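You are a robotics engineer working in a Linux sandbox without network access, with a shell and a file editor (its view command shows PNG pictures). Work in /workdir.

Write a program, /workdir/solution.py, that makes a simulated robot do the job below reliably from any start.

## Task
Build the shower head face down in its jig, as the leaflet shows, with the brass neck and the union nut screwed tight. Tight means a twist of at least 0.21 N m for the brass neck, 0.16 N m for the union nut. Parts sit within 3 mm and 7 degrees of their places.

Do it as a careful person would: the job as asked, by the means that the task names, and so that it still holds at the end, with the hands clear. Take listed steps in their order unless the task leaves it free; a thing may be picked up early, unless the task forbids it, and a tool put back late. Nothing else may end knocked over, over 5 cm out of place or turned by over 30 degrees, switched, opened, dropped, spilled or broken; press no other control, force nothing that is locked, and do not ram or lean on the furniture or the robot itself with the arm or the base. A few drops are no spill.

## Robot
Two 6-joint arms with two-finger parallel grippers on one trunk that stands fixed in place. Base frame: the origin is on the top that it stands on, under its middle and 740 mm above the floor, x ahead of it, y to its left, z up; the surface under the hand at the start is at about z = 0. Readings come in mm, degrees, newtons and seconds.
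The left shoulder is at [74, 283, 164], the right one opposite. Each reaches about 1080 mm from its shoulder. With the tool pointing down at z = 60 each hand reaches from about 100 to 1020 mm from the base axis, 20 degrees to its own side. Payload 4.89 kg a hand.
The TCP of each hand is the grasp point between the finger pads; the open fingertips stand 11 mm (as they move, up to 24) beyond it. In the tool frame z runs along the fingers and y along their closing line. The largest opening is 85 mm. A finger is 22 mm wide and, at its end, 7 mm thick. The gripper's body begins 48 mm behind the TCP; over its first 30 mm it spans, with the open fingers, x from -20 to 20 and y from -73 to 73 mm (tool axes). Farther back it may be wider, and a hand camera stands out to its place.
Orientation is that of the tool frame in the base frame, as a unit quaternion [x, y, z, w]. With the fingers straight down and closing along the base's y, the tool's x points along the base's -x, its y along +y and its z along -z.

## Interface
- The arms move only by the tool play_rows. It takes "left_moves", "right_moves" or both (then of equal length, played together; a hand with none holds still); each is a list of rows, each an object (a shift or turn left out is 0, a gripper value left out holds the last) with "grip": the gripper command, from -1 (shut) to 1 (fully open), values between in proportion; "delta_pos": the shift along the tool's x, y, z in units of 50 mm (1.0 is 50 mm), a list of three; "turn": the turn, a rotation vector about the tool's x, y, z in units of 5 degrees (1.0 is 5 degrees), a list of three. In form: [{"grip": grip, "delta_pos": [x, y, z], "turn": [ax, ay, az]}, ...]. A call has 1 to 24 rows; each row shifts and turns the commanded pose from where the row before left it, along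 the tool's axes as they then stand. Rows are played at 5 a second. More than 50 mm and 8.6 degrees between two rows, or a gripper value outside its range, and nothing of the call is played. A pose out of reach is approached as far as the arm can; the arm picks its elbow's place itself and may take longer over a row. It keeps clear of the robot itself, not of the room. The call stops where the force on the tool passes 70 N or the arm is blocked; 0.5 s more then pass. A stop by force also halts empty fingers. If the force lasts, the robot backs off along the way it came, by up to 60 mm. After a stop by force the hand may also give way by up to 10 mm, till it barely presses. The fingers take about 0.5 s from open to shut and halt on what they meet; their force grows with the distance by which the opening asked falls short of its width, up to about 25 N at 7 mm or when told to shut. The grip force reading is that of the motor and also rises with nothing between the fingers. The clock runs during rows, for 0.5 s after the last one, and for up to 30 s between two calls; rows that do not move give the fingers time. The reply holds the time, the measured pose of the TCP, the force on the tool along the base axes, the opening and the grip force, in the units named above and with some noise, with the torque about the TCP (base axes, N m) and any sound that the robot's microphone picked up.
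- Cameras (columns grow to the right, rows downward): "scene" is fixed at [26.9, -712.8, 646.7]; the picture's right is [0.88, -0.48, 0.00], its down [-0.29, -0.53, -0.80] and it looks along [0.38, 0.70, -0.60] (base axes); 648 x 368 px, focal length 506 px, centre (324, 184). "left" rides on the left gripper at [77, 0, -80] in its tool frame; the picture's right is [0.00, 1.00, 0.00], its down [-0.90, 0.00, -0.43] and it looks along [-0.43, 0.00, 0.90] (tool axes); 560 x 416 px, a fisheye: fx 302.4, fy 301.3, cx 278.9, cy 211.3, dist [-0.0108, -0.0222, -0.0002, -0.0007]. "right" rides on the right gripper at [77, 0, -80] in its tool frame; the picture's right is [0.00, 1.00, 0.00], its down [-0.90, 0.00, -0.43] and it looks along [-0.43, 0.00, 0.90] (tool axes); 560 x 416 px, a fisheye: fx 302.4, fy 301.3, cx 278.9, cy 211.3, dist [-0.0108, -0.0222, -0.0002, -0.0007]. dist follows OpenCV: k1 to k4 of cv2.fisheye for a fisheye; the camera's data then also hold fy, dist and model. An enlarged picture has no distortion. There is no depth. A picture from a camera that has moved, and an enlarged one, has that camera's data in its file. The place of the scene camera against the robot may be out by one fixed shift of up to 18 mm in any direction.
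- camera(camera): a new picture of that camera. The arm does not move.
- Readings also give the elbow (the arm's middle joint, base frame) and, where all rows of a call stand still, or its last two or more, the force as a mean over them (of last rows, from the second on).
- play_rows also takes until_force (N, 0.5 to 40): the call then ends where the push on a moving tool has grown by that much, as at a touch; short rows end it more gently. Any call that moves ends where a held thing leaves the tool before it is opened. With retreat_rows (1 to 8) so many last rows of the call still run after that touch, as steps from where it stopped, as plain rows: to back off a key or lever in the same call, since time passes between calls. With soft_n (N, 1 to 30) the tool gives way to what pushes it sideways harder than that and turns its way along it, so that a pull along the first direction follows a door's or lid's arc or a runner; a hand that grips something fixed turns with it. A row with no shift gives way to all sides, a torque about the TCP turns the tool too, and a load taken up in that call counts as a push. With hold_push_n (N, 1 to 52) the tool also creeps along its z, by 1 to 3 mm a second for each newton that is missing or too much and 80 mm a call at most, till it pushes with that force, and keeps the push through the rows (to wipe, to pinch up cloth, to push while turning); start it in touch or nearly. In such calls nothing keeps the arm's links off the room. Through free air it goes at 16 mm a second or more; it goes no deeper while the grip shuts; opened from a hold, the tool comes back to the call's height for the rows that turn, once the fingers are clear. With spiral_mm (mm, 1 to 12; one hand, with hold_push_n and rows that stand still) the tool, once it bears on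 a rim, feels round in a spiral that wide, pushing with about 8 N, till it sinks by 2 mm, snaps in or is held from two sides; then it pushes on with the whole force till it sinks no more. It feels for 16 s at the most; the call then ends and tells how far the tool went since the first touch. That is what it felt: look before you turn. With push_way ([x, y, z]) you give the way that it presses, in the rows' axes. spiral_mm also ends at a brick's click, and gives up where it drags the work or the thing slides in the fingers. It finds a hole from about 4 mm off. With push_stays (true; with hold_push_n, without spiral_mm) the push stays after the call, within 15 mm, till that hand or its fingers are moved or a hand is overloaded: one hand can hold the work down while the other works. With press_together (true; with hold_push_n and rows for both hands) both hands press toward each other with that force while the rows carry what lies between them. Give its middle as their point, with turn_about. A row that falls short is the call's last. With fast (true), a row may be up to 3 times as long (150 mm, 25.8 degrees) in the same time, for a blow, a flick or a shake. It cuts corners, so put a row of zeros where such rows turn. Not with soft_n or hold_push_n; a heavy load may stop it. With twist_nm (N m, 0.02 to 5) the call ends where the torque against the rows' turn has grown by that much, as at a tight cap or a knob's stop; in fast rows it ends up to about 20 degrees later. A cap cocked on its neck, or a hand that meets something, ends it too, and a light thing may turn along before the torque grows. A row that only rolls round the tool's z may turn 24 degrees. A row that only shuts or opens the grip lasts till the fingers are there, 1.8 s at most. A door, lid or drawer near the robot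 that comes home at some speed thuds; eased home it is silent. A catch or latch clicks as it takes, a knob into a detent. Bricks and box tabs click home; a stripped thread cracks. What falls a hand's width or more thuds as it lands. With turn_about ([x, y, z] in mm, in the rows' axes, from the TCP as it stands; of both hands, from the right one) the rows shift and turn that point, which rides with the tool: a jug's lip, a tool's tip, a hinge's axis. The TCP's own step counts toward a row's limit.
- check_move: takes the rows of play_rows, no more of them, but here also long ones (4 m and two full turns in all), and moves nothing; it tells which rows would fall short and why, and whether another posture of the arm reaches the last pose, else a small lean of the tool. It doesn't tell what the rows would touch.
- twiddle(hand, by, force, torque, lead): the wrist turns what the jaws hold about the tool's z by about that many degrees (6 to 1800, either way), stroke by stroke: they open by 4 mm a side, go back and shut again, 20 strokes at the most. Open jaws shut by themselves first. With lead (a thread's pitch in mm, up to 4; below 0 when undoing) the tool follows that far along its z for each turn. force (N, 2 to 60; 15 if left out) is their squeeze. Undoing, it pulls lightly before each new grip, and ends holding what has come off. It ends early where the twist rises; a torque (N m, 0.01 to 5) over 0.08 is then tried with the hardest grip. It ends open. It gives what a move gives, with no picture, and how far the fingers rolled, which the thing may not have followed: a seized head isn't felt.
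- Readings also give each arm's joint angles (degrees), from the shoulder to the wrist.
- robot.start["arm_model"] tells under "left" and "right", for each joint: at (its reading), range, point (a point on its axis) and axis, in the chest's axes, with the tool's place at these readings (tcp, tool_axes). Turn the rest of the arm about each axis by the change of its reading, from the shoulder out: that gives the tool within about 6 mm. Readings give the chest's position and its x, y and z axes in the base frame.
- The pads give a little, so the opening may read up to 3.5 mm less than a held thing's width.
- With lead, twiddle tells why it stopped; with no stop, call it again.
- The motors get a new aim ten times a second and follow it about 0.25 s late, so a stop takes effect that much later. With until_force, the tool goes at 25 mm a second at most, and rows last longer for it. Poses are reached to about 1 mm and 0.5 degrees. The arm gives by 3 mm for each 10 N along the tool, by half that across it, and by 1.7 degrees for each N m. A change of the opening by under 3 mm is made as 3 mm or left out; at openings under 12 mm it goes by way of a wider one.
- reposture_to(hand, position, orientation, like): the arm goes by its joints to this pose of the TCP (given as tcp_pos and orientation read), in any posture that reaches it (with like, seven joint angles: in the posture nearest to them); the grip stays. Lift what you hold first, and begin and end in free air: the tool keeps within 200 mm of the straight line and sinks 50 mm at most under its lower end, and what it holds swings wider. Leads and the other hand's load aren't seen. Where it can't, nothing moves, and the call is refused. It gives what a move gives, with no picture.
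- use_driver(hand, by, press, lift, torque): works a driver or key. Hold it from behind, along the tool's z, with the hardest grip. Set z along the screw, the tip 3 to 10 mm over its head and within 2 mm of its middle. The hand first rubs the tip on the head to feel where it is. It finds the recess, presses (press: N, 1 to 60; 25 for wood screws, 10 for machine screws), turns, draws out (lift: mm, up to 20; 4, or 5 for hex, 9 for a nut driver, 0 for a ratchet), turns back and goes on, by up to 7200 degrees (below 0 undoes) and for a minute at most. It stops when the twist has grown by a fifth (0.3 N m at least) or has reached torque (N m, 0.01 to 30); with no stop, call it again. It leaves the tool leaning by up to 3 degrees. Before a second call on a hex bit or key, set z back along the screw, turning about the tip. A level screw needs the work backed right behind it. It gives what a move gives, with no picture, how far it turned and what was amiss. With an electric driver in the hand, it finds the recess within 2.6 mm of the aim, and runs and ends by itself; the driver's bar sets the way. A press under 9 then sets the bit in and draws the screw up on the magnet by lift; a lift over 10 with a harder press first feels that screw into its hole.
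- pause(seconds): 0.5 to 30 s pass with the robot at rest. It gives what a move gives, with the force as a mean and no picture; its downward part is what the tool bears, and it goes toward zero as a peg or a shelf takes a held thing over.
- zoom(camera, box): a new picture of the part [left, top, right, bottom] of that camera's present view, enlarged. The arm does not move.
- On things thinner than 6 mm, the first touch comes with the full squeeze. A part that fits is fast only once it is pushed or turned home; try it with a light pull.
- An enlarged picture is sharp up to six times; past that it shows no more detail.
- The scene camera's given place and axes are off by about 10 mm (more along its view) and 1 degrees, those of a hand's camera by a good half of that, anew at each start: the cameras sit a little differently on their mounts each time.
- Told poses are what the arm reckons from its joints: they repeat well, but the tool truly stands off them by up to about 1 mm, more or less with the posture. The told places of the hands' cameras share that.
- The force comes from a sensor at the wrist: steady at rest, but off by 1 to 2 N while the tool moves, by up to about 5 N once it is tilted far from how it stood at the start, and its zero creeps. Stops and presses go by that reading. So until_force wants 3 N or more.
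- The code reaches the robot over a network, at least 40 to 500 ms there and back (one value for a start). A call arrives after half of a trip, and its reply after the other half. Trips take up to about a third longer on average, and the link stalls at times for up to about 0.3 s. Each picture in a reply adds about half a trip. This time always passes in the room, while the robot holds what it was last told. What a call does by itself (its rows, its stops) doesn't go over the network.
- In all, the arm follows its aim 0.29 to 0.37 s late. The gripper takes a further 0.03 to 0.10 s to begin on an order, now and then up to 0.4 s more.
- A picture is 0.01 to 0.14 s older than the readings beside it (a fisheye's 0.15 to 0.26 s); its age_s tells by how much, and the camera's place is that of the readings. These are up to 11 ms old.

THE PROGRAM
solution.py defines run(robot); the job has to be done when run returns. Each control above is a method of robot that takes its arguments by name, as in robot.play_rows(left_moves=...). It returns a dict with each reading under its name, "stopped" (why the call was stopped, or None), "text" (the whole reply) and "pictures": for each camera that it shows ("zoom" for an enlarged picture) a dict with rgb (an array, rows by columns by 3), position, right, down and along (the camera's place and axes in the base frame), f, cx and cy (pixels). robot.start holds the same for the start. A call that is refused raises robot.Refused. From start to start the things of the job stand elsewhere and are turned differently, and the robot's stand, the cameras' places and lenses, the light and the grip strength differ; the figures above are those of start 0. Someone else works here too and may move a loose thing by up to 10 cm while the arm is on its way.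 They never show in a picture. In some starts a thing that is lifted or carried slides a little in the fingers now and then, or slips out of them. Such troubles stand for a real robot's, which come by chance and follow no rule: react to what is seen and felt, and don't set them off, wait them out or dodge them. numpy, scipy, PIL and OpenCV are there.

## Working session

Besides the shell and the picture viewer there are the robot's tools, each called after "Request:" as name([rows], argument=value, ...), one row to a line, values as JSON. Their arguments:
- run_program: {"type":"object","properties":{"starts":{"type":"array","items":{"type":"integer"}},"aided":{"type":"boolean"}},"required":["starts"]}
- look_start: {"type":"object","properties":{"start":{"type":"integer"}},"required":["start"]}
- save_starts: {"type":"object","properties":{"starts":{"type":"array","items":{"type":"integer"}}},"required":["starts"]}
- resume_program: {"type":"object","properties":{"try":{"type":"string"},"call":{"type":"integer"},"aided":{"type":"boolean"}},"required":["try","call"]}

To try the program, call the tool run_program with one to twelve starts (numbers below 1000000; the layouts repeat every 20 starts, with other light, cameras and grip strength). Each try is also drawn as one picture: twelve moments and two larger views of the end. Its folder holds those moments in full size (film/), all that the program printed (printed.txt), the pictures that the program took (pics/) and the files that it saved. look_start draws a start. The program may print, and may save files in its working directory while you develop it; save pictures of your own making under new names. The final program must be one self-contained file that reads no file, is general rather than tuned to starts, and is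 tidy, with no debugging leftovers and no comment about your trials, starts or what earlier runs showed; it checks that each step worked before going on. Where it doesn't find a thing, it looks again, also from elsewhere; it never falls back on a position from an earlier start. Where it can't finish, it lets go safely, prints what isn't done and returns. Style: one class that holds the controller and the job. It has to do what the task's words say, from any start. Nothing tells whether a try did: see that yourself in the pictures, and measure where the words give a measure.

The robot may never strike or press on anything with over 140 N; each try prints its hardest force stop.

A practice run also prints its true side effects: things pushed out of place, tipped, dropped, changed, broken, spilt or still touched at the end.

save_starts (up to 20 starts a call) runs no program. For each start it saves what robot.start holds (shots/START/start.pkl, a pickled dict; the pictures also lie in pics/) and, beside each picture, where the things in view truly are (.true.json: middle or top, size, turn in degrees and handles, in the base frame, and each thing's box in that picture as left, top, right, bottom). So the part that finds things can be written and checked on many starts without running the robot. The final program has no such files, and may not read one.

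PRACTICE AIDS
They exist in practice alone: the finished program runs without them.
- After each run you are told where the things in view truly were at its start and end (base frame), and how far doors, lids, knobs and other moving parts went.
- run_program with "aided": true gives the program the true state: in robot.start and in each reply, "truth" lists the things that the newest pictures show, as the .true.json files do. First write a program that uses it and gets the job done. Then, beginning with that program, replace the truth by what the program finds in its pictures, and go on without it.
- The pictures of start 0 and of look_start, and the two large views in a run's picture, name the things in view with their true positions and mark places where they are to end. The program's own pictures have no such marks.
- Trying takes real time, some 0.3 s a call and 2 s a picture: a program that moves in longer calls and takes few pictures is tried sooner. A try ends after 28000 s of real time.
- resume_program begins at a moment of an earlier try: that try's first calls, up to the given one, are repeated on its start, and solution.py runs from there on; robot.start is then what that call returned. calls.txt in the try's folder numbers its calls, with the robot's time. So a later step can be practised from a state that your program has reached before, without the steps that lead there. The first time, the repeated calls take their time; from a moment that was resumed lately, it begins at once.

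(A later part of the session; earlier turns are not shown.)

```bash
cd /workdir; ls; ls dev; cat dev/vis.py
```

```text
dev
pics
runs
shots
solution.py
start0
tmp
base.py
base2.py
base3.py
cal1.py
cal2.py
e1.py
e2.py
e3.py
e4.py
e5.py
e6.py
e7.py
e8.py
e9.py
geo.py
mont.py
t1.py
t2.py
t3.py
t4.py
t5.py
t6.py
t7.py
t8.py
t9.py
tri.py
vis.py
vtools.py
import cv2
import numpy as np
from scipy.spatial.transform import Rotation

# Half sections in mm, origin at the middle of the foot.  "round" is turned about z and "square" is swept round a
# square; each is a closed polygon of (radius or half width, height, 1 where that corner shows as an edge).
# "dots" are flat discs: (x, y, z, radius).
def _grid(z, radius):
    return [(x, y, z, radius) for x in range(-40, 41, 10) for y in range(-40, 41, 10) if np.hypot(x, y) > 17]

SHAPES = {
    "jig": dict(square=[(0, 0, 0), (68.2, 0, 1), (68.2, 17, 1), (0, 17, 0)], longer=7.0),
    "plate": dict(round=[(0, 3, 0), (9, 3, 0), (9, 37, 1), (7.6, 38.5, 1), (0, 38.5, 0)],
                  square=[(0, 0, 0), (50, 0, 0), (50, 7.6, 1), (47.7, 7.6, 1), (46, 3, 0), (0, 3, 0)], dots=_grid(3.2, 1.75)),
    "mat": dict(round=[(9.5, 0, 0), (15, 0, 0), (15, 12.5, 1), (14, 13.5, 0), (9.5, 13.5, 1)],
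                square=[(15, 0, 0), (45.6, 0, 0), (45.6, 3, 1), (15, 3, 0)], dots=_grid(3.1, 1.9)),
    "cover": dict(round=[(9.5, 0, 0), (24, 0, 0), (24, 19.6, 1), (22, 21.6, 1), (9.5, 21.6, 1)],
                  square=[(24, 0, 0), (50, 0, 0), (50, 2, 1), (24, 2, 0)]),
    "neck": dict(round=[(0, 0, 0), (15, 0, 0), (15, 13, 0), (13.9, 13.5, 0), (13.9, 22, 1), (12.9, 23, 1), (8.6, 23, 1), (7.4, 21.8, 1), (7.4, 14, 0), (0, 14, 0)]),
    "limiter": dict(round=[(0, 0, 0), (6, 0, 0), (7, 1, 1), (7, 3.2, 1), (7, 4.8, 1), (7, 16, 1), (6, 17, 1), (4, 17.2, 1), (0, 17.2, 0)]),
    "ball": dict(round=[(0, 0, 0), (9, 0, 0), (12.5, 9, 0), (10, 15.5, 1), (10, 26.5, 0), (10.4, 26.7, 1), (10.4, 32.1, 1), (9.5, 33, 1), (8.1, 33, 1), (7, 31.8, 1), (7, 24.5, 0), (0, 24.5, 0)]),
    "nut": dict(round=[(14, 0, 0), (18, 0, 0), (18, 24, 0), (17.9, 25, 1), (11, 25, 1), (11, 23, 0), (14, 20, 0)]),
    "strainer": dict(round=[(0, 0, 0), (6, 0, 0), (6.6, 1, 1), (6.6, 7.4, 0), (10, 7.4, 1), (10, 9.6, 1), (7, 10, 1), (7, 17, 1), (4, 20, 1), (0, 20, 0)]),
}

def frame(position=(0, 0, 0), turn=(0, 0, 0)):
    """A 4 x 4 pose from a position in mm and a rotation vector in degrees."""
    pose = np.eye(4)
    pose[:3, :3] = Rotation.from_rotvec(turn, degrees=True).as_matrix()
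    pose[:3, 3] = position
    return pose

def nudge(step):
    return frame(step[:3], step[3:])

def twist(pose):
    """The position and the rotation vector of a pose, as six numbers."""
    return np.r_[pose[:3, 3], Rotation.from_matrix(pose[:3, :3]).as_rotvec(degrees=True)]

def apply(pose, points):
    return np.asarray(points, float) @ np.swapaxes(pose[..., :3, :3], -1, -2) + (pose[..., None, :3, 3] if pose.ndim > 2 else pose[:3, 3])

inverse = np.linalg.inv

def sample(image, pixels):
    pixels = pixels.astype(np.float32)
    return cv2.remap(image, pixels[..., 0], pixels[..., 1], cv2.INTER_LINEAR, borderMode=cv2.BORDER_REPLICATE)


class Vis:
    def __init__(self):
        self.sections = {}

    def make_view(self, picture, mount, tool=None, width=85):
        told = np.eye(4)
        axes = np.column_stack([picture[key] for key in ("right", "down", "along")])
        told[:3, :3] = Rotation.from_matrix(axes).as_matrix()
        told[:3, 3] = picture["position"]
        return dict(rgb=picture["rgb"].astype(np.float32), told=told, pose=told @ mount, tool=tool, width=width,
                    focal=np.array([picture["f"], picture.get("fy", picture["f"])]),
                    centre=np.array([picture["cx"], picture["cy"]]), dist=picture.get("dist"))

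    @staticmethod
    def project(view, points):
        local = (points - view["pose"][:3, 3]) @ view["pose"][:3, :3]
        if view["dist"] is None:
            return local[..., :2] / np.maximum(local[..., 2:], 1) * view["focal"] + view["centre"]
        off = np.maximum(np.linalg.norm(local[..., :2], axis=-1, keepdims=True), 1e-9)
        angle = np.arctan2(off, local[..., 2:])
        bent = angle * np.polyval([*view["dist"][::-1], 1], np.minimum(angle, 1.3) ** 2)
        return local[..., :2] / off * bent * view["focal"] + view["centre"]

    def inside(self, name, points):
        """Which points (in the thing's own frame) lie within its material."""
        hit = np.zeros(points.shape[:-1], bool)
        for kind, span in (("round", np.hypot(points[..., 0], points[..., 1])), ("square", (np.abs(points[..., :2]) - (0, SHAPES[name].get("longer", 0))).max(-1))):
            if kind not in SHAPES[name]:
                continue
            if (name, kind) not in self.sections:
                section = np.zeros((420, 800), np.uint8)
                cv2.fillPoly(section, [np.int32(np.array(SHAPES[name][kind])[:, :2] * 10 + (0.5, 5.5))], 1)
                self.sections[name, kind] = cv2.erode(section, np.ones((3, 3), np.uint8)) > 0
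            rows = np.clip(points[..., 2] * 10 + 5.5, 0, 419).astype(int)
            hit |= self.sections[name, kind][rows, np.clip(span * 10 + 0.5, 0, 799).astype(int)]
        return hit

    @staticmethod
    def tip_reach(width):
        """How far the fingertips stand beyond the TCP at this opening."""
        return np.sqrt(57.2 ** 2 - (width / 2 - 5) ** 2) - 32.4

    def outline(self, name, pose, view, others=()):
        """Points and tangents (in the thing's own frame) along its edges that this view shows."""
        shape, eye = SHAPES[name], apply(inverse(pose), view["pose"][:3, 3])
        points, tangents, ids = [], [], []

        def ring(x, y, z, radius, count, i):
            angle = np.linspace(0, 2 * np.pi, count, endpoint=False)
            cos, sin, zero = np.cos(angle), np.sin(angle), np.zeros(count)
            points.append(np.c_[x + radius * cos, y + radius * sin, z + zero])
            tangents.append(np.c_[-sin, cos, zero]); ids.extend([i] * count)

        def line(start, end, count, i):
            start, end = np.array(start, float), np.array(end, float)
            points.append(start + np.outer(np.linspace(0.04, 0.96, count), end - start))
            tangents.append(np.tile((end - start) / np.linalg.norm(end - start), (count, 1))); ids.extend([i] * count)

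        profile = shape.get("round", [])
        for k, (radius, z, shows) in enumerate(profile):
            if shows:
                ring(0, 0, z, radius, 48, f'r{k}')
        for k, ((r0, z0, _), (r1, z1, shows)) in enumerate(zip(profile, profile[1:])):
            if shows and r0 == r1 and z1 > z0 + 4:
                for side in (-1, 1):
                    angle = np.arctan2(eye[1], eye[0]) + side * np.arccos(min(r0 / np.hypot(*eye[:2]), 1))
                    x, y = r0 * np.cos(angle), r0 * np.sin(angle)
                    line((x, y, z0), (x, y, z1), 8, f'w{k}')
        corners = np.array([(1, 1), (-1, 1), (-1, -1), (1, -1), (1, 1)])
        for k, (half, z, shows) in enumerate(shape.get("square", [])):
            for a, b in zip(corners, corners[1:]) if shows else ():
                size = half, half + shape.get("longer", 0)
                line((*a * size, z), (*b * size, z), 30, f's{k}')
        for dot in shape.get("dots", []):
            ring(*dot, 4, 'd')
        points, tangents = np.vstack(points), np.vstack(tangents)

        towards = eye - points
        towards /= np.linalg.norm(towards, axis=1, keepdims=True)
        rays = points[:, None] + towards[:, None] * np.r_[0.3:3:0.3, 3:70:0.8, 70:130:2][:, None]
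        hidden = self.inside(name, rays).any(1)
        rays = apply(pose, rays)
        for other, place in others:
            hidden |= self.inside(other, apply(inverse(place), rays)).any(1)
        if view["tool"] is not None:
            x, y, z = np.moveaxis(apply(inverse(view["tool"]), rays), -1, 0)
            back, out = self.tip_reach(view["width"]) - z, np.abs(y) - view["width"] / 2
            finger = (back > -1) & (np.abs(x) < 12) & (out > 0) & (out < 9 + 0.4 * back)
            linkage = (back > 33) & (np.abs(x) < 21) & (out > 0) & (np.abs(y) < 75)
            hidden |= (finger | linkage | (z < -46) & (np.abs(x) < 40) & (np.abs(y) < 45)).any(1)
        pixels = self.project(view, apply(pose, points))
        hidden |= ((pixels < 4) | (pixels > np.array(view["rgb"].shape[1::-1]) - 5)).any(1)
        self.ids = np.array(ids)[~hidden]
        return points[~hidden], tangents[~hidden]

    def normals(self, view, pose, points, tangents):
        pixels = self.project(view, apply(pose, points))
        along = self.project(view, apply(pose, points + 0.05 * tangents)) - pixels
        along /= np.maximum(np.linalg.norm(along, axis=-1, keepdims=True), 1e-9)
        return pixels, np.stack([along[..., 1], -along[..., 0]], -1)

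    def agreement(self, name, poses, view, blur, others=()):
        """For each of these poses, how well the picture's edges run along the thing's outline (-1 to 1)."""
        if blur not in view:
            smooth = np.log(cv2.GaussianBlur(view["rgb"], (0, 0), blur) + 20)
            gx, gy = (cv2.Sobel(smooth, -1, *axis) * blur / 8 for axis in ((1, 0), (0, 1)))
            energy = (gx * gx + gy * gy).sum(-1) + 0.03 ** 2
            view[blur] = np.dstack([(gx * gx - gy * gy).sum(-1) / energy, 2 * (gx * gy).sum(-1) / energy])
        points, tangents = self.outline(name, poses[len(poses) // 2], view, others)
        scores = np.zeros(len(poses))
        for first in range(0, len(poses) if len(points) > 20 else 0, 500):
            pixels, normal = self.normals(view, poses[first:first + 500], points, tangents)
            field = sample(view[blur], pixels)
            scores[first:first + 500] = (field[..., 0] * (normal[..., 0] ** 2 - normal[..., 1] ** 2)
                                         + field[..., 1] * 2 * normal[..., 0] * normal[..., 1]).mean(1)
        return scores

    def find_edges(self, view, pixels, normal, reach):
        """For each pixel, the offset along its normal to the likeliest edge, and a weight for that edge."""
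        if "smooth" not in view:
            view["smooth"] = cv2.GaussianBlur(view["rgb"], (0, 0), 0.8)
        steps = np.arange(-reach - 1.5, reach + 1.6, 0.5)
        across = pixels[:, None] + normal[:, None] * steps[:, None]
        along = (normal[:, ::-1] * (1, -1))[:, None]
        profile = sum(sample(view["smooth"], across + along * shift) for shift in (-1.5, 0, 1.5)) / 3
        slope = np.linalg.norm(profile[:, 4:] - profile[:, :-4], axis=-1)
        peak = (slope[:, 1:-1] >= slope[:, :-2]) & (slope[:, 1:-1] > slope[:, 2:])
        contrast = slope[:, 1:-1] / (profile[:, 3:-3].mean(-1) + 25)
        strength = contrast ** 2 / (contrast ** 2 + 0.08 ** 2) * peak
        best = (strength * contrast ** 0.25 * np.exp(-(steps[3:-3] / reach) ** 2)).argmax(1)
        rows = np.arange(len(best))
        before, at, after = (slope[rows, best + k] for k in range(3))
        shift = np.clip(0.5 * (before - after) / np.minimum(before - 2 * at + after, -1e-6), -0.5, 0.5)
        return steps[3:-3][best] + 0.5 * shift, strength[rows, best]

    def refine(self, name, pose, view, expected, spread, reaches=(6, 4, 3, 2, 2), others=()):
        """Pulls a pose onto the picture's edges, within `spread` of `expected`; gives it and the share of its outline found."""
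        points, tangents = self.outline(name, pose, view, others)
        if len(points) < 20:
            return pose, 0.0
        spread = np.asarray(spread, float)
        for reach in reaches:
            pixels, normal = self.normals(view, pose, points, tangents)
            offset, strength = self.find_edges(view, pixels, normal, reach)
            moved = self.project(view, apply(pose @ np.array([nudge(step) for step in np.eye(6) * 0.01]), points))
            slopes = ((moved - pixels) * normal).sum(-1).T / 0.01
            astray, step = twist(inverse(expected) @ pose), np.zeros(6)
            for scale in (reach, reach / 2, reach / 4):
                weight = strength / (1 + ((offset - slopes @ step) / scale) ** 2) ** 2 / (0.5 * reach) ** 2
                step = np.linalg.solve(slopes.T * weight @ slopes + np.diag(spread ** -2.0),
                                       slopes.T * weight @ offset - astray / spread ** 2)
            pose = pose @ nudge(step)
        self.last = (pixels, normal, offset - slopes @ step, strength)
        return pose, float(np.mean(strength * np.exp(-(offset - slopes @ step) ** 2 / 1.5)))

    def locate(self, name, view, expected, spans, spread, others=()):
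        """Searches `spans` (mm and degrees, about the thing's own axes) round a pose; gives the best pose and its quality."""
        size = max(corner[0] for kind in ("round", "square") for corner in SHAPES[name].get(kind, []))
        scale = view["focal"][0] / np.linalg.norm(expected[:3, 3] - view["pose"][:3, 3])
        unit = np.r_[1, 1, 1.3, np.full(3, 57 / size)] / scale
        spans, blur = np.asarray(spans, float), 2.0
        while np.prod(2 * np.ceil(spans / (1.5 * blur * unit)) + 1) > 6000:
            blur += 1
        counts = np.ceil(spans / (1.5 * blur * unit)).astype(int)
        grid = np.stack(np.meshgrid(*[np.linspace(-s, s, 2 * n + 1) for s, n in zip(spans, counts)], indexing="ij"), -1).reshape(-1, 6)
        moves = np.tile(np.eye(4), (len(grid), 1, 1))
        moves[:, :3, :3], moves[:, :3, 3] = Rotation.from_rotvec(grid[:, 3:], degrees=True).as_matrix(), grid[:, :3]
        poses = expected @ moves
        scores = self.agreement(name, poses, view, blur, others)
        best = expected, 0.0
        for _ in range(6):
            top = scores.argmax()
            reaches = [r for r in (2 * blur, 1.4 * blur, blur) if r > 4] + [4, 3, 2, 2]
            found = self.refine(name, poses[top], view, expected, spread, reaches, others)
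            best = max(best, found, key=lambda item: item[1])
            scores[(np.abs(grid - grid[top]) < 2.2 * blur * unit).all(1)] = -1
        return self.refine(name, best[0], view, expected, spread, (3, 2, 2), others)
```

```bash
cd /workdir; cat dev/base.py dev/base2.py dev/base3.py dev/e9.py dev/vtools.py; cat dev/t6.py
```

```text
import pickle, json, os
import numpy as np, cv2
from scipy.spatial.transform import Rotation as Rot

DOWN = np.diag([-1.0, 1.0, -1.0])
def rz(d): return Rot.from_euler('z', d, degrees=True).as_matrix()
def ry(d): return Rot.from_euler('y', d, degrees=True).as_matrix()
def rx(d): return Rot.from_euler('x', d, degrees=True).as_matrix()

class B:
    def __init__(s, robot):
        s.robot = robot; s.r = robot.start; s.n = 0
        s.truth = {}
        s.take(robot.start)
    def take(s, r):
        s.r = {**s.r, 'stopped': None, **r}
        for t in r.get('truth', []) or []:
            s.truth[t['name']] = t
        return r
    def pose(s, h):
        return np.array(s.r[h+'_tcp_pos'], float), Rot.from_quat(s.r[h+'_orientation']).as_matrix()
    def rows(s, p0, R0, p1, R1, step=45, ang=8):
        rv = Rot.from_matrix(R0.T @ R1).as_rotvec()
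        n = max(1, int(np.ceil(max(np.linalg.norm(p1-p0)/step, np.degrees(np.linalg.norm(rv))/ang))))
        out = []; R = R0
        for i in range(n):
            out.append({'delta_pos': (R.T @ (p1-p0)/n/50).tolist(), 'turn': (np.degrees(rv)/n/5).tolist()})
            R = R @ Rot.from_rotvec(rv/n).as_matrix()
        return out
    def go(s, h, p, R=None, grip=None, step=45, **kw):
        p0, R0 = s.pose(h)
        if R is None: R = R0
        rows = s.rows(p0, R0, np.array(p, float), R, step)
        if grip is not None:
            for r in rows: r['grip'] = grip
        while rows:
            s.take(s.robot.play_rows(**{h+'_moves': rows[:24]}, **kw)); rows = rows[24:]
            if s.r['stopped']: print('STOP', s.r['stopped']); break
        p1, R1 = s.pose(h)
        print('go', h, np.round(p,1), 'err', np.round(p1-p,1), 'ang %.2f' % np.degrees(Rot.from_matrix(R1.T@R).magnitude()), s.r[h+'_joint angles'], s.r[h+'_contact_force'], 't', s.r['t'])
        return s.r
    def save(s, name, pic):
        cv2.imwrite(name+'.png', pic['rgb'][:, :, ::-1])
        pickle.dump({'pic': pic, 'r': {k: v for k, v in s.r.items() if k != 'pictures'}}, open(name+'.pkl', 'wb'))
    def cam(s, c, name):
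        s.take(s.robot.camera(camera=c)); p = s.r['pictures'][c]; s.save(name, p); return p
    def zoom(s, c, box, name):
        s.take(s.robot.zoom(camera=c, box=[int(b) for b in box])); p = s.r['pictures']['zoom']; s.save(name, p); return p

def project(pic, P):
    d = np.asarray(P, float) - pic['position']
    x, y, z = d @ pic['right'], d @ pic['down'], d @ pic['along']
    if pic.get('model') == 'fisheye':
        r = np.hypot(x, y); th = np.arctan2(r, z); k = pic['dist']
        td = th*(1+k[0]*th**2+k[1]*th**4+k[2]*th**6+k[3]*th**8)
        sc = td/np.maximum(r, 1e-9)
        return np.stack([pic['cx']+pic['f']*x*sc, pic['cy']+pic['fy']*y*sc], -1)
    return np.stack([pic['cx']+pic['f']*x/z, pic['cy']+pic.get('fy', pic['f'])*y/z], -1)

def zoom_at(b, cam, pic, P, rad, name):
    c = project(pic, P)
    d = np.linalg.norm(np.asarray(P)-pic['position'])
    w = max(rad/d*pic['f'], 10)
    box = [max(0,c[0]-w), max(0,c[1]-w), min(560,c[0]+w), min(416,c[1]+w)]
    try:
        return b.zoom(cam, box, name)
    except b.robot.Refused as e:
        print('refused', name, box, e)
np.set_printoptions(suppress=True)
class C(B):
    def __init__(s, robot):
        super().__init__(robot)
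        s.take(robot.pause(seconds=.5)) if "left_tcp_pos" not in s.r else 0; s.cmd = {h: s.pose(h) for h in ("left", "right")}
        s.cnt = {h: 1 for h in s.cmd}
    def show(s, h, tag):
        r = s.r
        p, R = s.pose(h)
        extra = [l for l in r['text'].split('\n') if not l.startswith(('left_', 'right_', 'chest', 't:', 'left joints', 'right joints', 'stopped'))]
        print(f"{tag:10s} t{r['t']} p{p} rot{np.round(np.degrees(Rot.from_matrix(R@DOWN.T).as_rotvec()),1)} F{r[h+'_contact_force']} M{r[h+'_moment']} w{r[h+'_width']} g{r[h+'_grip_force']} j6 {r[h+'_joint angles'][6]}", (r['stopped'] or '')[14:130], extra or '')
    def sync(s, h):
        s.cmd[h] = s.pose(h); s.cnt[h] = 1
    def mv(s, h, p, R=None, grip=None, step=45, tag='mv', **kw):
        p0, R0 = s.cmd[h]
        p = np.array(p, float)
        if R is None: R = R0
        rows = s.rows(p0, R0, p, R, step)
        if grip is not None:
            for r in rows: r['grip'] = grip
        while rows:
            s.take(s.robot.play_rows(**{h+'_moves': rows[:24]}, **kw)); rows = rows[24:]
            if s.r['stopped']: break
        pm, Rm = s.pose(h)
        if s.r['stopped'] or kw or np.linalg.norm(pm-p) > 2.5: s.sync(h)
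        else:
            s.cnt[h] += 1; k = 1/s.cnt[h]
            s.cmd[h] = (p + k*(pm-p), R @ Rot.from_rotvec(k*Rot.from_matrix(R.T@Rm).as_rotvec()).as_matrix())
        s.show(h, tag)
    def grip(s, h, w):
        s.take(s.robot.play_rows(**{h+'_moves': [{'grip': float(np.clip(w/42.5-1, -1, 1))}]})); s.show(h, f'grip{w}')
    def push(s, h, n, rows=5, **kw):
        s.take(s.robot.play_rows(**{h+'_moves': [{} for _ in range(rows)]}, hold_push_n=n, **kw)); s.sync(h); s.show(h, f'push{n}')
    def tw(s, h, **kw):
        s.take(s.robot.twiddle(hand=h, **kw)); s.sync(h); s.show(h, 'twiddle')
    def tr(s, n):
        t = s.truth[n]; print('   TRUTH', n, t['centre'], 'yaw', t['yaw'], 'tilt', t['tilt'], t['foot_top_z'], [(k, v) for k, v in t.items() if k not in ('name','centre','size','yaw','tilt','foot_top_z','box')])
    def shot(s, h, P, rad, name):
        p = s.cam(h, 'f_'+name); zoom_at(s, h, p, P, rad, 'z_'+name)
CAL={'right':nudge(np.array([-1.8,-1.25,7.7,0.29,0.04,0.1])),'left':nudge(np.array([1.25,-3.15,-7.0,0.22,0.13,-0.03]))}
FULL=dict(plate='spray plate',mat='nozzle mat',cover='chrome cover',neck='brass neck',limiter='flow limiter',ball='swivel ball',nut='union nut',strainer='inlet strainer')
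np.set_printoptions(suppress=True, precision=2, linewidth=200)
FLIP=frame(turn=(0,180,0))
class D(C):
    V=Vis(); k=0
    def tool(s,h):
        T=np.eye(4); T[:3,3],T[:3,:3]=s.pose(h); return T
    def look(s,h,n,guess,spans,spread,others=()):
        pic=s.take(s.robot.camera(camera=h))['pictures'][h]
        v=s.V.make_view(pic,CAL[h])
        prof=[c for k in('round','square') for c in SHAPES[n].get(k,[])]
        r=max(c[0] for c in prof)+4+max(spans[:2])+7*(n=='jig'); top=max(c[1] for c in prof)
        P=apply(guess,[(a*r,b*r,z) for a in(-1,1) for b in(-1,1) for z in(0,top)])
        px=s.V.project({**v,'pose':v['pose']},P); lo,hi=px.min(0),px.max(0); c=(lo+hi)/2; w=max((hi-lo).max()/2,36)
        box=[max(0,c[0]-w),max(0,c[1]-w),min(560,c[0]+w),min(416,c[1]+w)]
        s.k+=1
        z=s.zoom(h,box,f'{s.k:03d}_{n}')
        v=s.V.make_view(z,CAL[h],s.tool(h),s.r[h+'_width'])
        p,q=s.V.locate(n,v,guess,spans,spread,others)
        im=z['rgb'][...,::-1].copy()
        P,T=s.V.outline(n,p,v,others)
        for a in s.V.project(v,apply(p,P)): cv2.circle(im,tuple(np.int32(a*16)),14,(0,0,255),-1,cv2.LINE_AA,4)
        cv2.imwrite(f'{s.k:03d}_{n}.png',im)
        print(f'   look {s.k} {n}',p[:3,3],Rotation.from_matrix(p[:3,:3]).as_rotvec(degrees=True),'q %.2f'%q)
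        return p,q
    def to(s,h,T,**kw): s.mv(h,T[:3,3],T[:3,:3],**kw)
    def inhand(s,h,n,held):
        sq='square' in SHAPES[n]
        T=s.tool(h)@np.diag([1,s.r[h+'_width']/30 if n=='mat' else 1,1,1])
        p,q=s.look(h,n,T@held,[3,1.5*(not sq),4,0,4*sq,4*sq],[10,1,10,1,8,10 if sq else .01])
        held=inverse(T)@p; print('      held',twist(FLIP@held)); return held,q
    def pick(s,h,n,z,w,yaw):
        sq='square' in SHAPES[n]
        for k in range(4):
            s.cam(h,'x'); t=s.truth[FULL[n]]; c=t['centre']
            if sq: yaw=yaw+(t['yaw']-yaw+45)%90-45
            R=rz(yaw)@DOWN
            s.mv(h,list(s.cmd[h][0][:2])+[150]); s.mv(h,[c[0],c[1],150],R,grip=(w+24)/42.5-1)
            s.mv(h,[c[0],c[1],z+50],R)
            s.cam(h,'x'); c=s.truth[FULL[n]]['centre']
            p,q=s.look(h,n,frame((c[0],c[1],0),(0,0,yaw)),[2,2,0,0,0,2*sq],[10,10,.5,.2,.2,5 if sq else .01])
            if q<.4: continue
            s.to(h,p@frame((0,0,z))@FLIP); s.grip(h,0)
            held=inverse(s.tool(h))@p
            s.mv(h,s.cmd[h][0]+[0,0,25])
            if s.r[h+'_width']<3: s.grip(h,w+24); continue
            got,q=s.inhand(h,n,held); s.tr(FULL[n])
            if q>.4 and abs(got[2,3]-held[2,3])<3: return got
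            s.mv(h,s.cmd[h][0]-[0,0,30],step=4,until_force=4,tag='back'); s.grip(h,w+24)
    def over(s,h,n,held,z,yaw,below):
        J=frame((330.2,-.6,0))
        s.mv(h,list(s.cmd[h][0][:2])+[z+held[2,3]+25])
        s.to(h,J@frame((0,0,z+25),(0,0,yaw))@inverse(held))
        s.to(h,J@frame((0,0,z+12),(0,0,yaw))@inverse(held))
        held,q=s.inhand(h,n,held)
        J,q=s.look(h,'jig',J,[2,2,0,0,0,0],[5,5,1,.2,.2,1],[(n,s.tool(h)@held)])
        if below:
            P,q=s.look(h,below[0],J@frame((0,0,below[1])),[2,2,2,0,0,0],[3,3,3,.3,.3,.01],[(n,s.tool(h)@held)])
        bias=np.zeros(6)
        for dz in (9,6,4,2.5,2,1.5):
            want=J@frame((0,0,z+dz),(0,0,yaw))
            T=want@nudge(bias)@inverse(held)
            rows=s.rows(*s.cmd[h],T[:3,3],T[:3,:3]); s.take(s.robot.play_rows(**{h+'_moves':rows})); s.cmd[h]=(T[:3,3],T[:3,:3])
            err=twist(inverse(want)@s.tool(h)@held); print('      err',err)
            if dz<3 and np.hypot(*err[:2])<.35: break
            bias-=err*[.8,.8,0,0,0,.5]
        return held
    def down(s,h,n,held,mm,force):
        s.mv(h,s.cmd[h][0]-[0,0,mm],step=2,until_force=4,tag='touch'); print('      part at',twist(s.tool(h)@held))
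        if force: s.push(h,force); print('      part at',twist(s.tool(h)@held))
        s.inhand(h,n,held); s.tr(FULL[n])
    def leave(s,h,n,held,w):
        p=s.tool(h)@held; sq='square' in SHAPES[n]
        s.grip(h,w+16); s.mv(h,s.cmd[h][0]+[0,0,45])
        s.look(h,n,p,[2,2,4,0,0,2*sq],[5,5,10,3,3,5 if sq else .01]); s.tr(FULL[n])
    def park(s,h):
        s.mv(h,list(s.cmd[h][0][:2])+[200]); s.mv(h,[400,320 if h=='left' else -320,200],DOWN)
def run(robot):
    b = C(robot); b.show=lambda *a:None
    for h in ('left','right'):
        b.mv(h, list(b.cmd[h][0][:2])+[340])
    for h,s in (('left',1),('right',-1)): b.mv(h,[380,400*s,340],DOWN)
    for h,s in (('left',1),('right',-1)):
        for i,(x,y,pitch) in enumerate([(420,340,12),(400,60,12),(260,150,20),(380,400,35)]):
            b.mv(h,[x,y*s,340],ry(pitch)@DOWN)
            if np.linalg.norm(b.pose(h)[0]-[x,y*s,340])>3: print('short',h,i)
            b.cam(h,f'{h}{i}')
    json.dump(b.truth,open('truth.json','w'))
import sys, pickle, glob, time
sys.path.insert(0,'/workdir/dev')
from vis import *
from mont import mont
from scipy.ndimage import maximum_filter
np.set_printoptions(suppress=True, linewidth=170, precision=2)
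V=Vis()
cal={'right':nudge(np.array([-1.8,-1.25,7.7,0.29,0.04,0.1])),'left':nudge(np.array([1.25,-3.15,-7.0,0.22,0.13,-0.03]))}
def load(f,h):
    d=pickle.load(open(f,'rb')); r=d['r']
    tool=np.eye(4); tool[:3,:3]=Rotation.from_quat(r[h+'_orientation']).as_matrix(); tool[:3,3]=r[h+'_tcp_pos']
    return V.make_view(d['pic'],cal[h],tool,r[h+'_width'])
def overlay(view,items,V=V):
    im=view['rgb'].astype(np.uint8)[...,::-1].copy()
    for name,pose,*o in items:
        P,T=V.outline(name,pose,view,*o)
        if len(P)==0: continue
        px,n=V.normals(view,pose,P,T); off,st=V.find_edges(view,px,n,2)
        for p,o_,s in zip(px,off,st):
            cv2.circle(im,tuple(np.int32(p*16)),16,(0,255,0) if s>.5 and abs(o_)<1 else (0,0,255),-1,cv2.LINE_AA,4)
    return im
def rzmap(view,pose,kind,rs,zs,part):
    # mean edge strength along rings/squares; part: 'near','far','side','all'
    sm=cv2.GaussianBlur(view['rgb'],(0,0),0.7); gx,gy=cv2.Sobel(sm,-1,1,0)/8,cv2.Sobel(sm,-1,0,1)/8
    eye=apply(inverse(pose),view['pose'][:3,3]); az=np.arctan2(eye[1],eye[0])
    if kind=='round':
        a=az+{'near':np.linspace(-1.2,1.2,50),'far':np.pi+np.linspace(-1.2,1.2,50),'all':np.linspace(0,6.283,80)}[part]
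        U=np.c_[np.cos(a),np.sin(a),0*a]; T=np.c_[-np.sin(a),np.cos(a),0*a]
    else:
        a=az if isinstance(part,str) else np.radians(part); a=np.round(a/(np.pi/2))*np.pi/2
        T=np.tile([-np.sin(a),np.cos(a),0],(40,1)); U=np.array([np.cos(a),np.sin(a),0])+T*np.linspace(-.8,.8,40)[:,None]
    S=[]
    for z in zs:
        P=rs[:,None,None]*U+[0,0,z]
        px,n=V.normals(view,pose,P,np.broadcast_to(T,P.shape))
        g=np.linalg.norm(sample(gx,px)*n[...,:1]+sample(gy,px)*n[...,1:],axis=-1)/(sample(sm,px).mean(-1)+25)
        S.append(np.sqrt(g).mean(1))
    return np.array(S)
def peaks(S,rs,zs,n=10):
    pk=np.argwhere(S==maximum_filter(S,9)); pk=sorted(pk,key=lambda k:-S[k[0],k[1]])[:n]
    return ' '.join(f'({rs[j]:.2f},{zs[i]:.2f}:{S[i,j]:.2f})' for i,j in pk)
from vtools import *
import vtools
from scipy.optimize import least_squares
for h in ('right','left'):
    vtools.cal[h]=np.eye(4)
    fs=sorted(glob.glob(f'runs/005_start0/{h}_z*.pkl'))+(sorted(glob.glob('runs/010_start0/g_jig*.pkl')) if h=='right' else [])
    views=[load(f,h) for f in fs]; fits=[]
    for v in views:
        p,q=V.locate('jig',v,frame((330,0,0)),[8,8,8,0,0,0],[20,20,20,2,2,5]); fits.append(p); print(twist(p),round(q,2))
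    C=np.array([(68.2*a,75.2*b,17) for a in(-1,1) for b in(-1,1)])
    def solve(idx):
        def res(x):
            r=[]
            for i in idx:
                v=views[i]; sc=np.linalg.norm(fits[i][:3,3]-v['told'][:3,3])/v['focal'][0]
                r.append(sc*(V.project({**v,'pose':v['told']@nudge(x[:6])},apply(frame((330,0,0))@nudge(x[6:]),C))-V.project(v,apply(fits[i],C))).ravel()/.5)
            return np.concatenate(r+[x/[5,5,8,.6,.6,.6,50,50,.7,.15,.15,20]])
        s=least_squares(res,np.zeros(12)); return s.x, np.sqrt(np.mean(s.fun[:-12]**2))*.5
    print(h,*solve(range(len(views))))
    for idx in ([0,1,2],[1,3,5],[2,4,6],[0,3,6,7],[1,4,7,8]): print(idx,*solve(idx))
    for v in views: print(twist(v['tool']@frame(turn=(0,180,0))))
```

```bash
cd /workdir; ls runs; ls runs/018_start1; python3 dev/mont.py tmp/m.png 4 480 runs/018_start1/left{0,1,2,3}.png runs/018_start1/right{0,1,2,3}.png runs/018_start4/left{0,1,2,3}.png runs/018_start4/right{0,1,2,3}.png; cat dev/mont.py; cat runs/018_start1/truth.json | head -c 1500
```

```text
002_start1
003_start0
004_start0
005_start0
006_start0
007_start0
008_start18
008_start2
008_start6
009_start0
010_start0
011_start0
012_start0
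013_start0
014_start0
015_start0
016_start0
017_start0
018_start1
018_start12
018_start14
018_start17
018_start2
018_start3
018_start4
018_start5
018_start7
018_start9
calls.txt
film
film.png
left0.pkl
left0.png
left1.pkl
left1.png
left2.pkl
left2.png
left3.pkl
left3.png
pics
printed.txt
right0.pkl
right0.png
right1.pkl
right1.png
right2.pkl
right2.png
right3.pkl
right3.png
solution.py
truth.json
import sys, cv2, numpy as np, os
def mont(files, out, cols=3, size=None, rot=False, label=True):
    ims=[]
    for f in files:
        im = cv2.imread(f) if isinstance(f,str) else f.copy()
        if rot: im = im[::-1, ::-1].copy()
        if size: 
            k=size/max(im.shape[:2]); im=cv2.resize(im,None,fx=k,fy=k,interpolation=cv2.INTER_AREA if k<1 else cv2.INTER_CUBIC)
        if label and isinstance(f,str): cv2.putText(im,os.path.basename(f)[:-4],(4,16),0,0.5,(0,255,255),1)
        ims.append(im)
    H=max(i.shape[0] for i in ims); W=max(i.shape[1] for i in ims)
    rows=(len(ims)+cols-1)//cols
    M=np.zeros((H*rows,W*cols,3),np.uint8)
    for k,im in enumerate(ims):
        M[k//cols*H:k//cols*H+im.shape[0], k%cols*W:k%cols*W+im.shape[1]]=im
    cv2.imwrite(out,M)
if __name__=='__main__':
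    mont(sys.argv[4:], sys.argv[1], int(sys.argv[2]), int(sys.argv[3]) or None)
{"spray plate": {"name": "spray plate", "centre": [159.0, 78.0, 19.0], "size": [100.0, 100.0, 38.0], "yaw": 152.0, "tilt": 0, "foot_top_z": [0.0, 39.0]}, "nozzle mat": {"name": "nozzle mat", "centre": [305.0, -172.0, 7.0], "size": [91.0, 91.0, 14.0], "yaw": 114.0, "tilt": 0, "foot_top_z": [0.0, 14.0]}, "chrome cover": {"name": "chrome cover", "centre": [467.0, 376.0, 11.0], "size": [100.0, 100.0, 22.0], "yaw": 7.0, "tilt": 0, "foot_top_z": [0.0, 22.0]}, "flow limiter": {"name": "flow limiter", "centre": [237.0, -19.0, 9.0], "size": [14.0, 14.0, 17.0], "yaw": -48.0, "tilt": 0, "foot_top_z": [0.0, 17.0]}, "swivel ball": {"name": "swivel ball", "centre": [415.0, 130.0, 17.0], "size": [25.0, 25.0, 33.0], "yaw": -176.0, "tilt": 0, "foot_top_z": [0.0, 33.0]}, "inlet strainer": {"name": "inlet strainer", "centre": [442.0, -164.0, 10.0], "size": [20.0, 20.0, 20.0], "yaw": 55.0, "tilt": 0, "foot_top_z": [0.0, 20.0]}, "brass neck": {"name": "brass neck", "centre": [300.0, -291.0, 12.0], "size": [32.0, 32.0, 23.0], "yaw": 89.0, "tilt": 0, "foot_top_z": [0.0, 23.0]}, "union nut": {"name": "union nut", "centre": [426.0, -85.0, 13.0], "size": [38.0, 38.0, 25.0], "yaw": -130.0, "tilt": 0, "foot_top_z": [0.0, 25.0]}, "shower head leaflet": {"name": "shower head leaflet", "centre": [599.0, -62.0, 133.0], "size": [420.0, 193.0, 265.0], "yaw": -95.0, "tilt": 0, "foot_top_z": [0.0, 265.0]}}
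```

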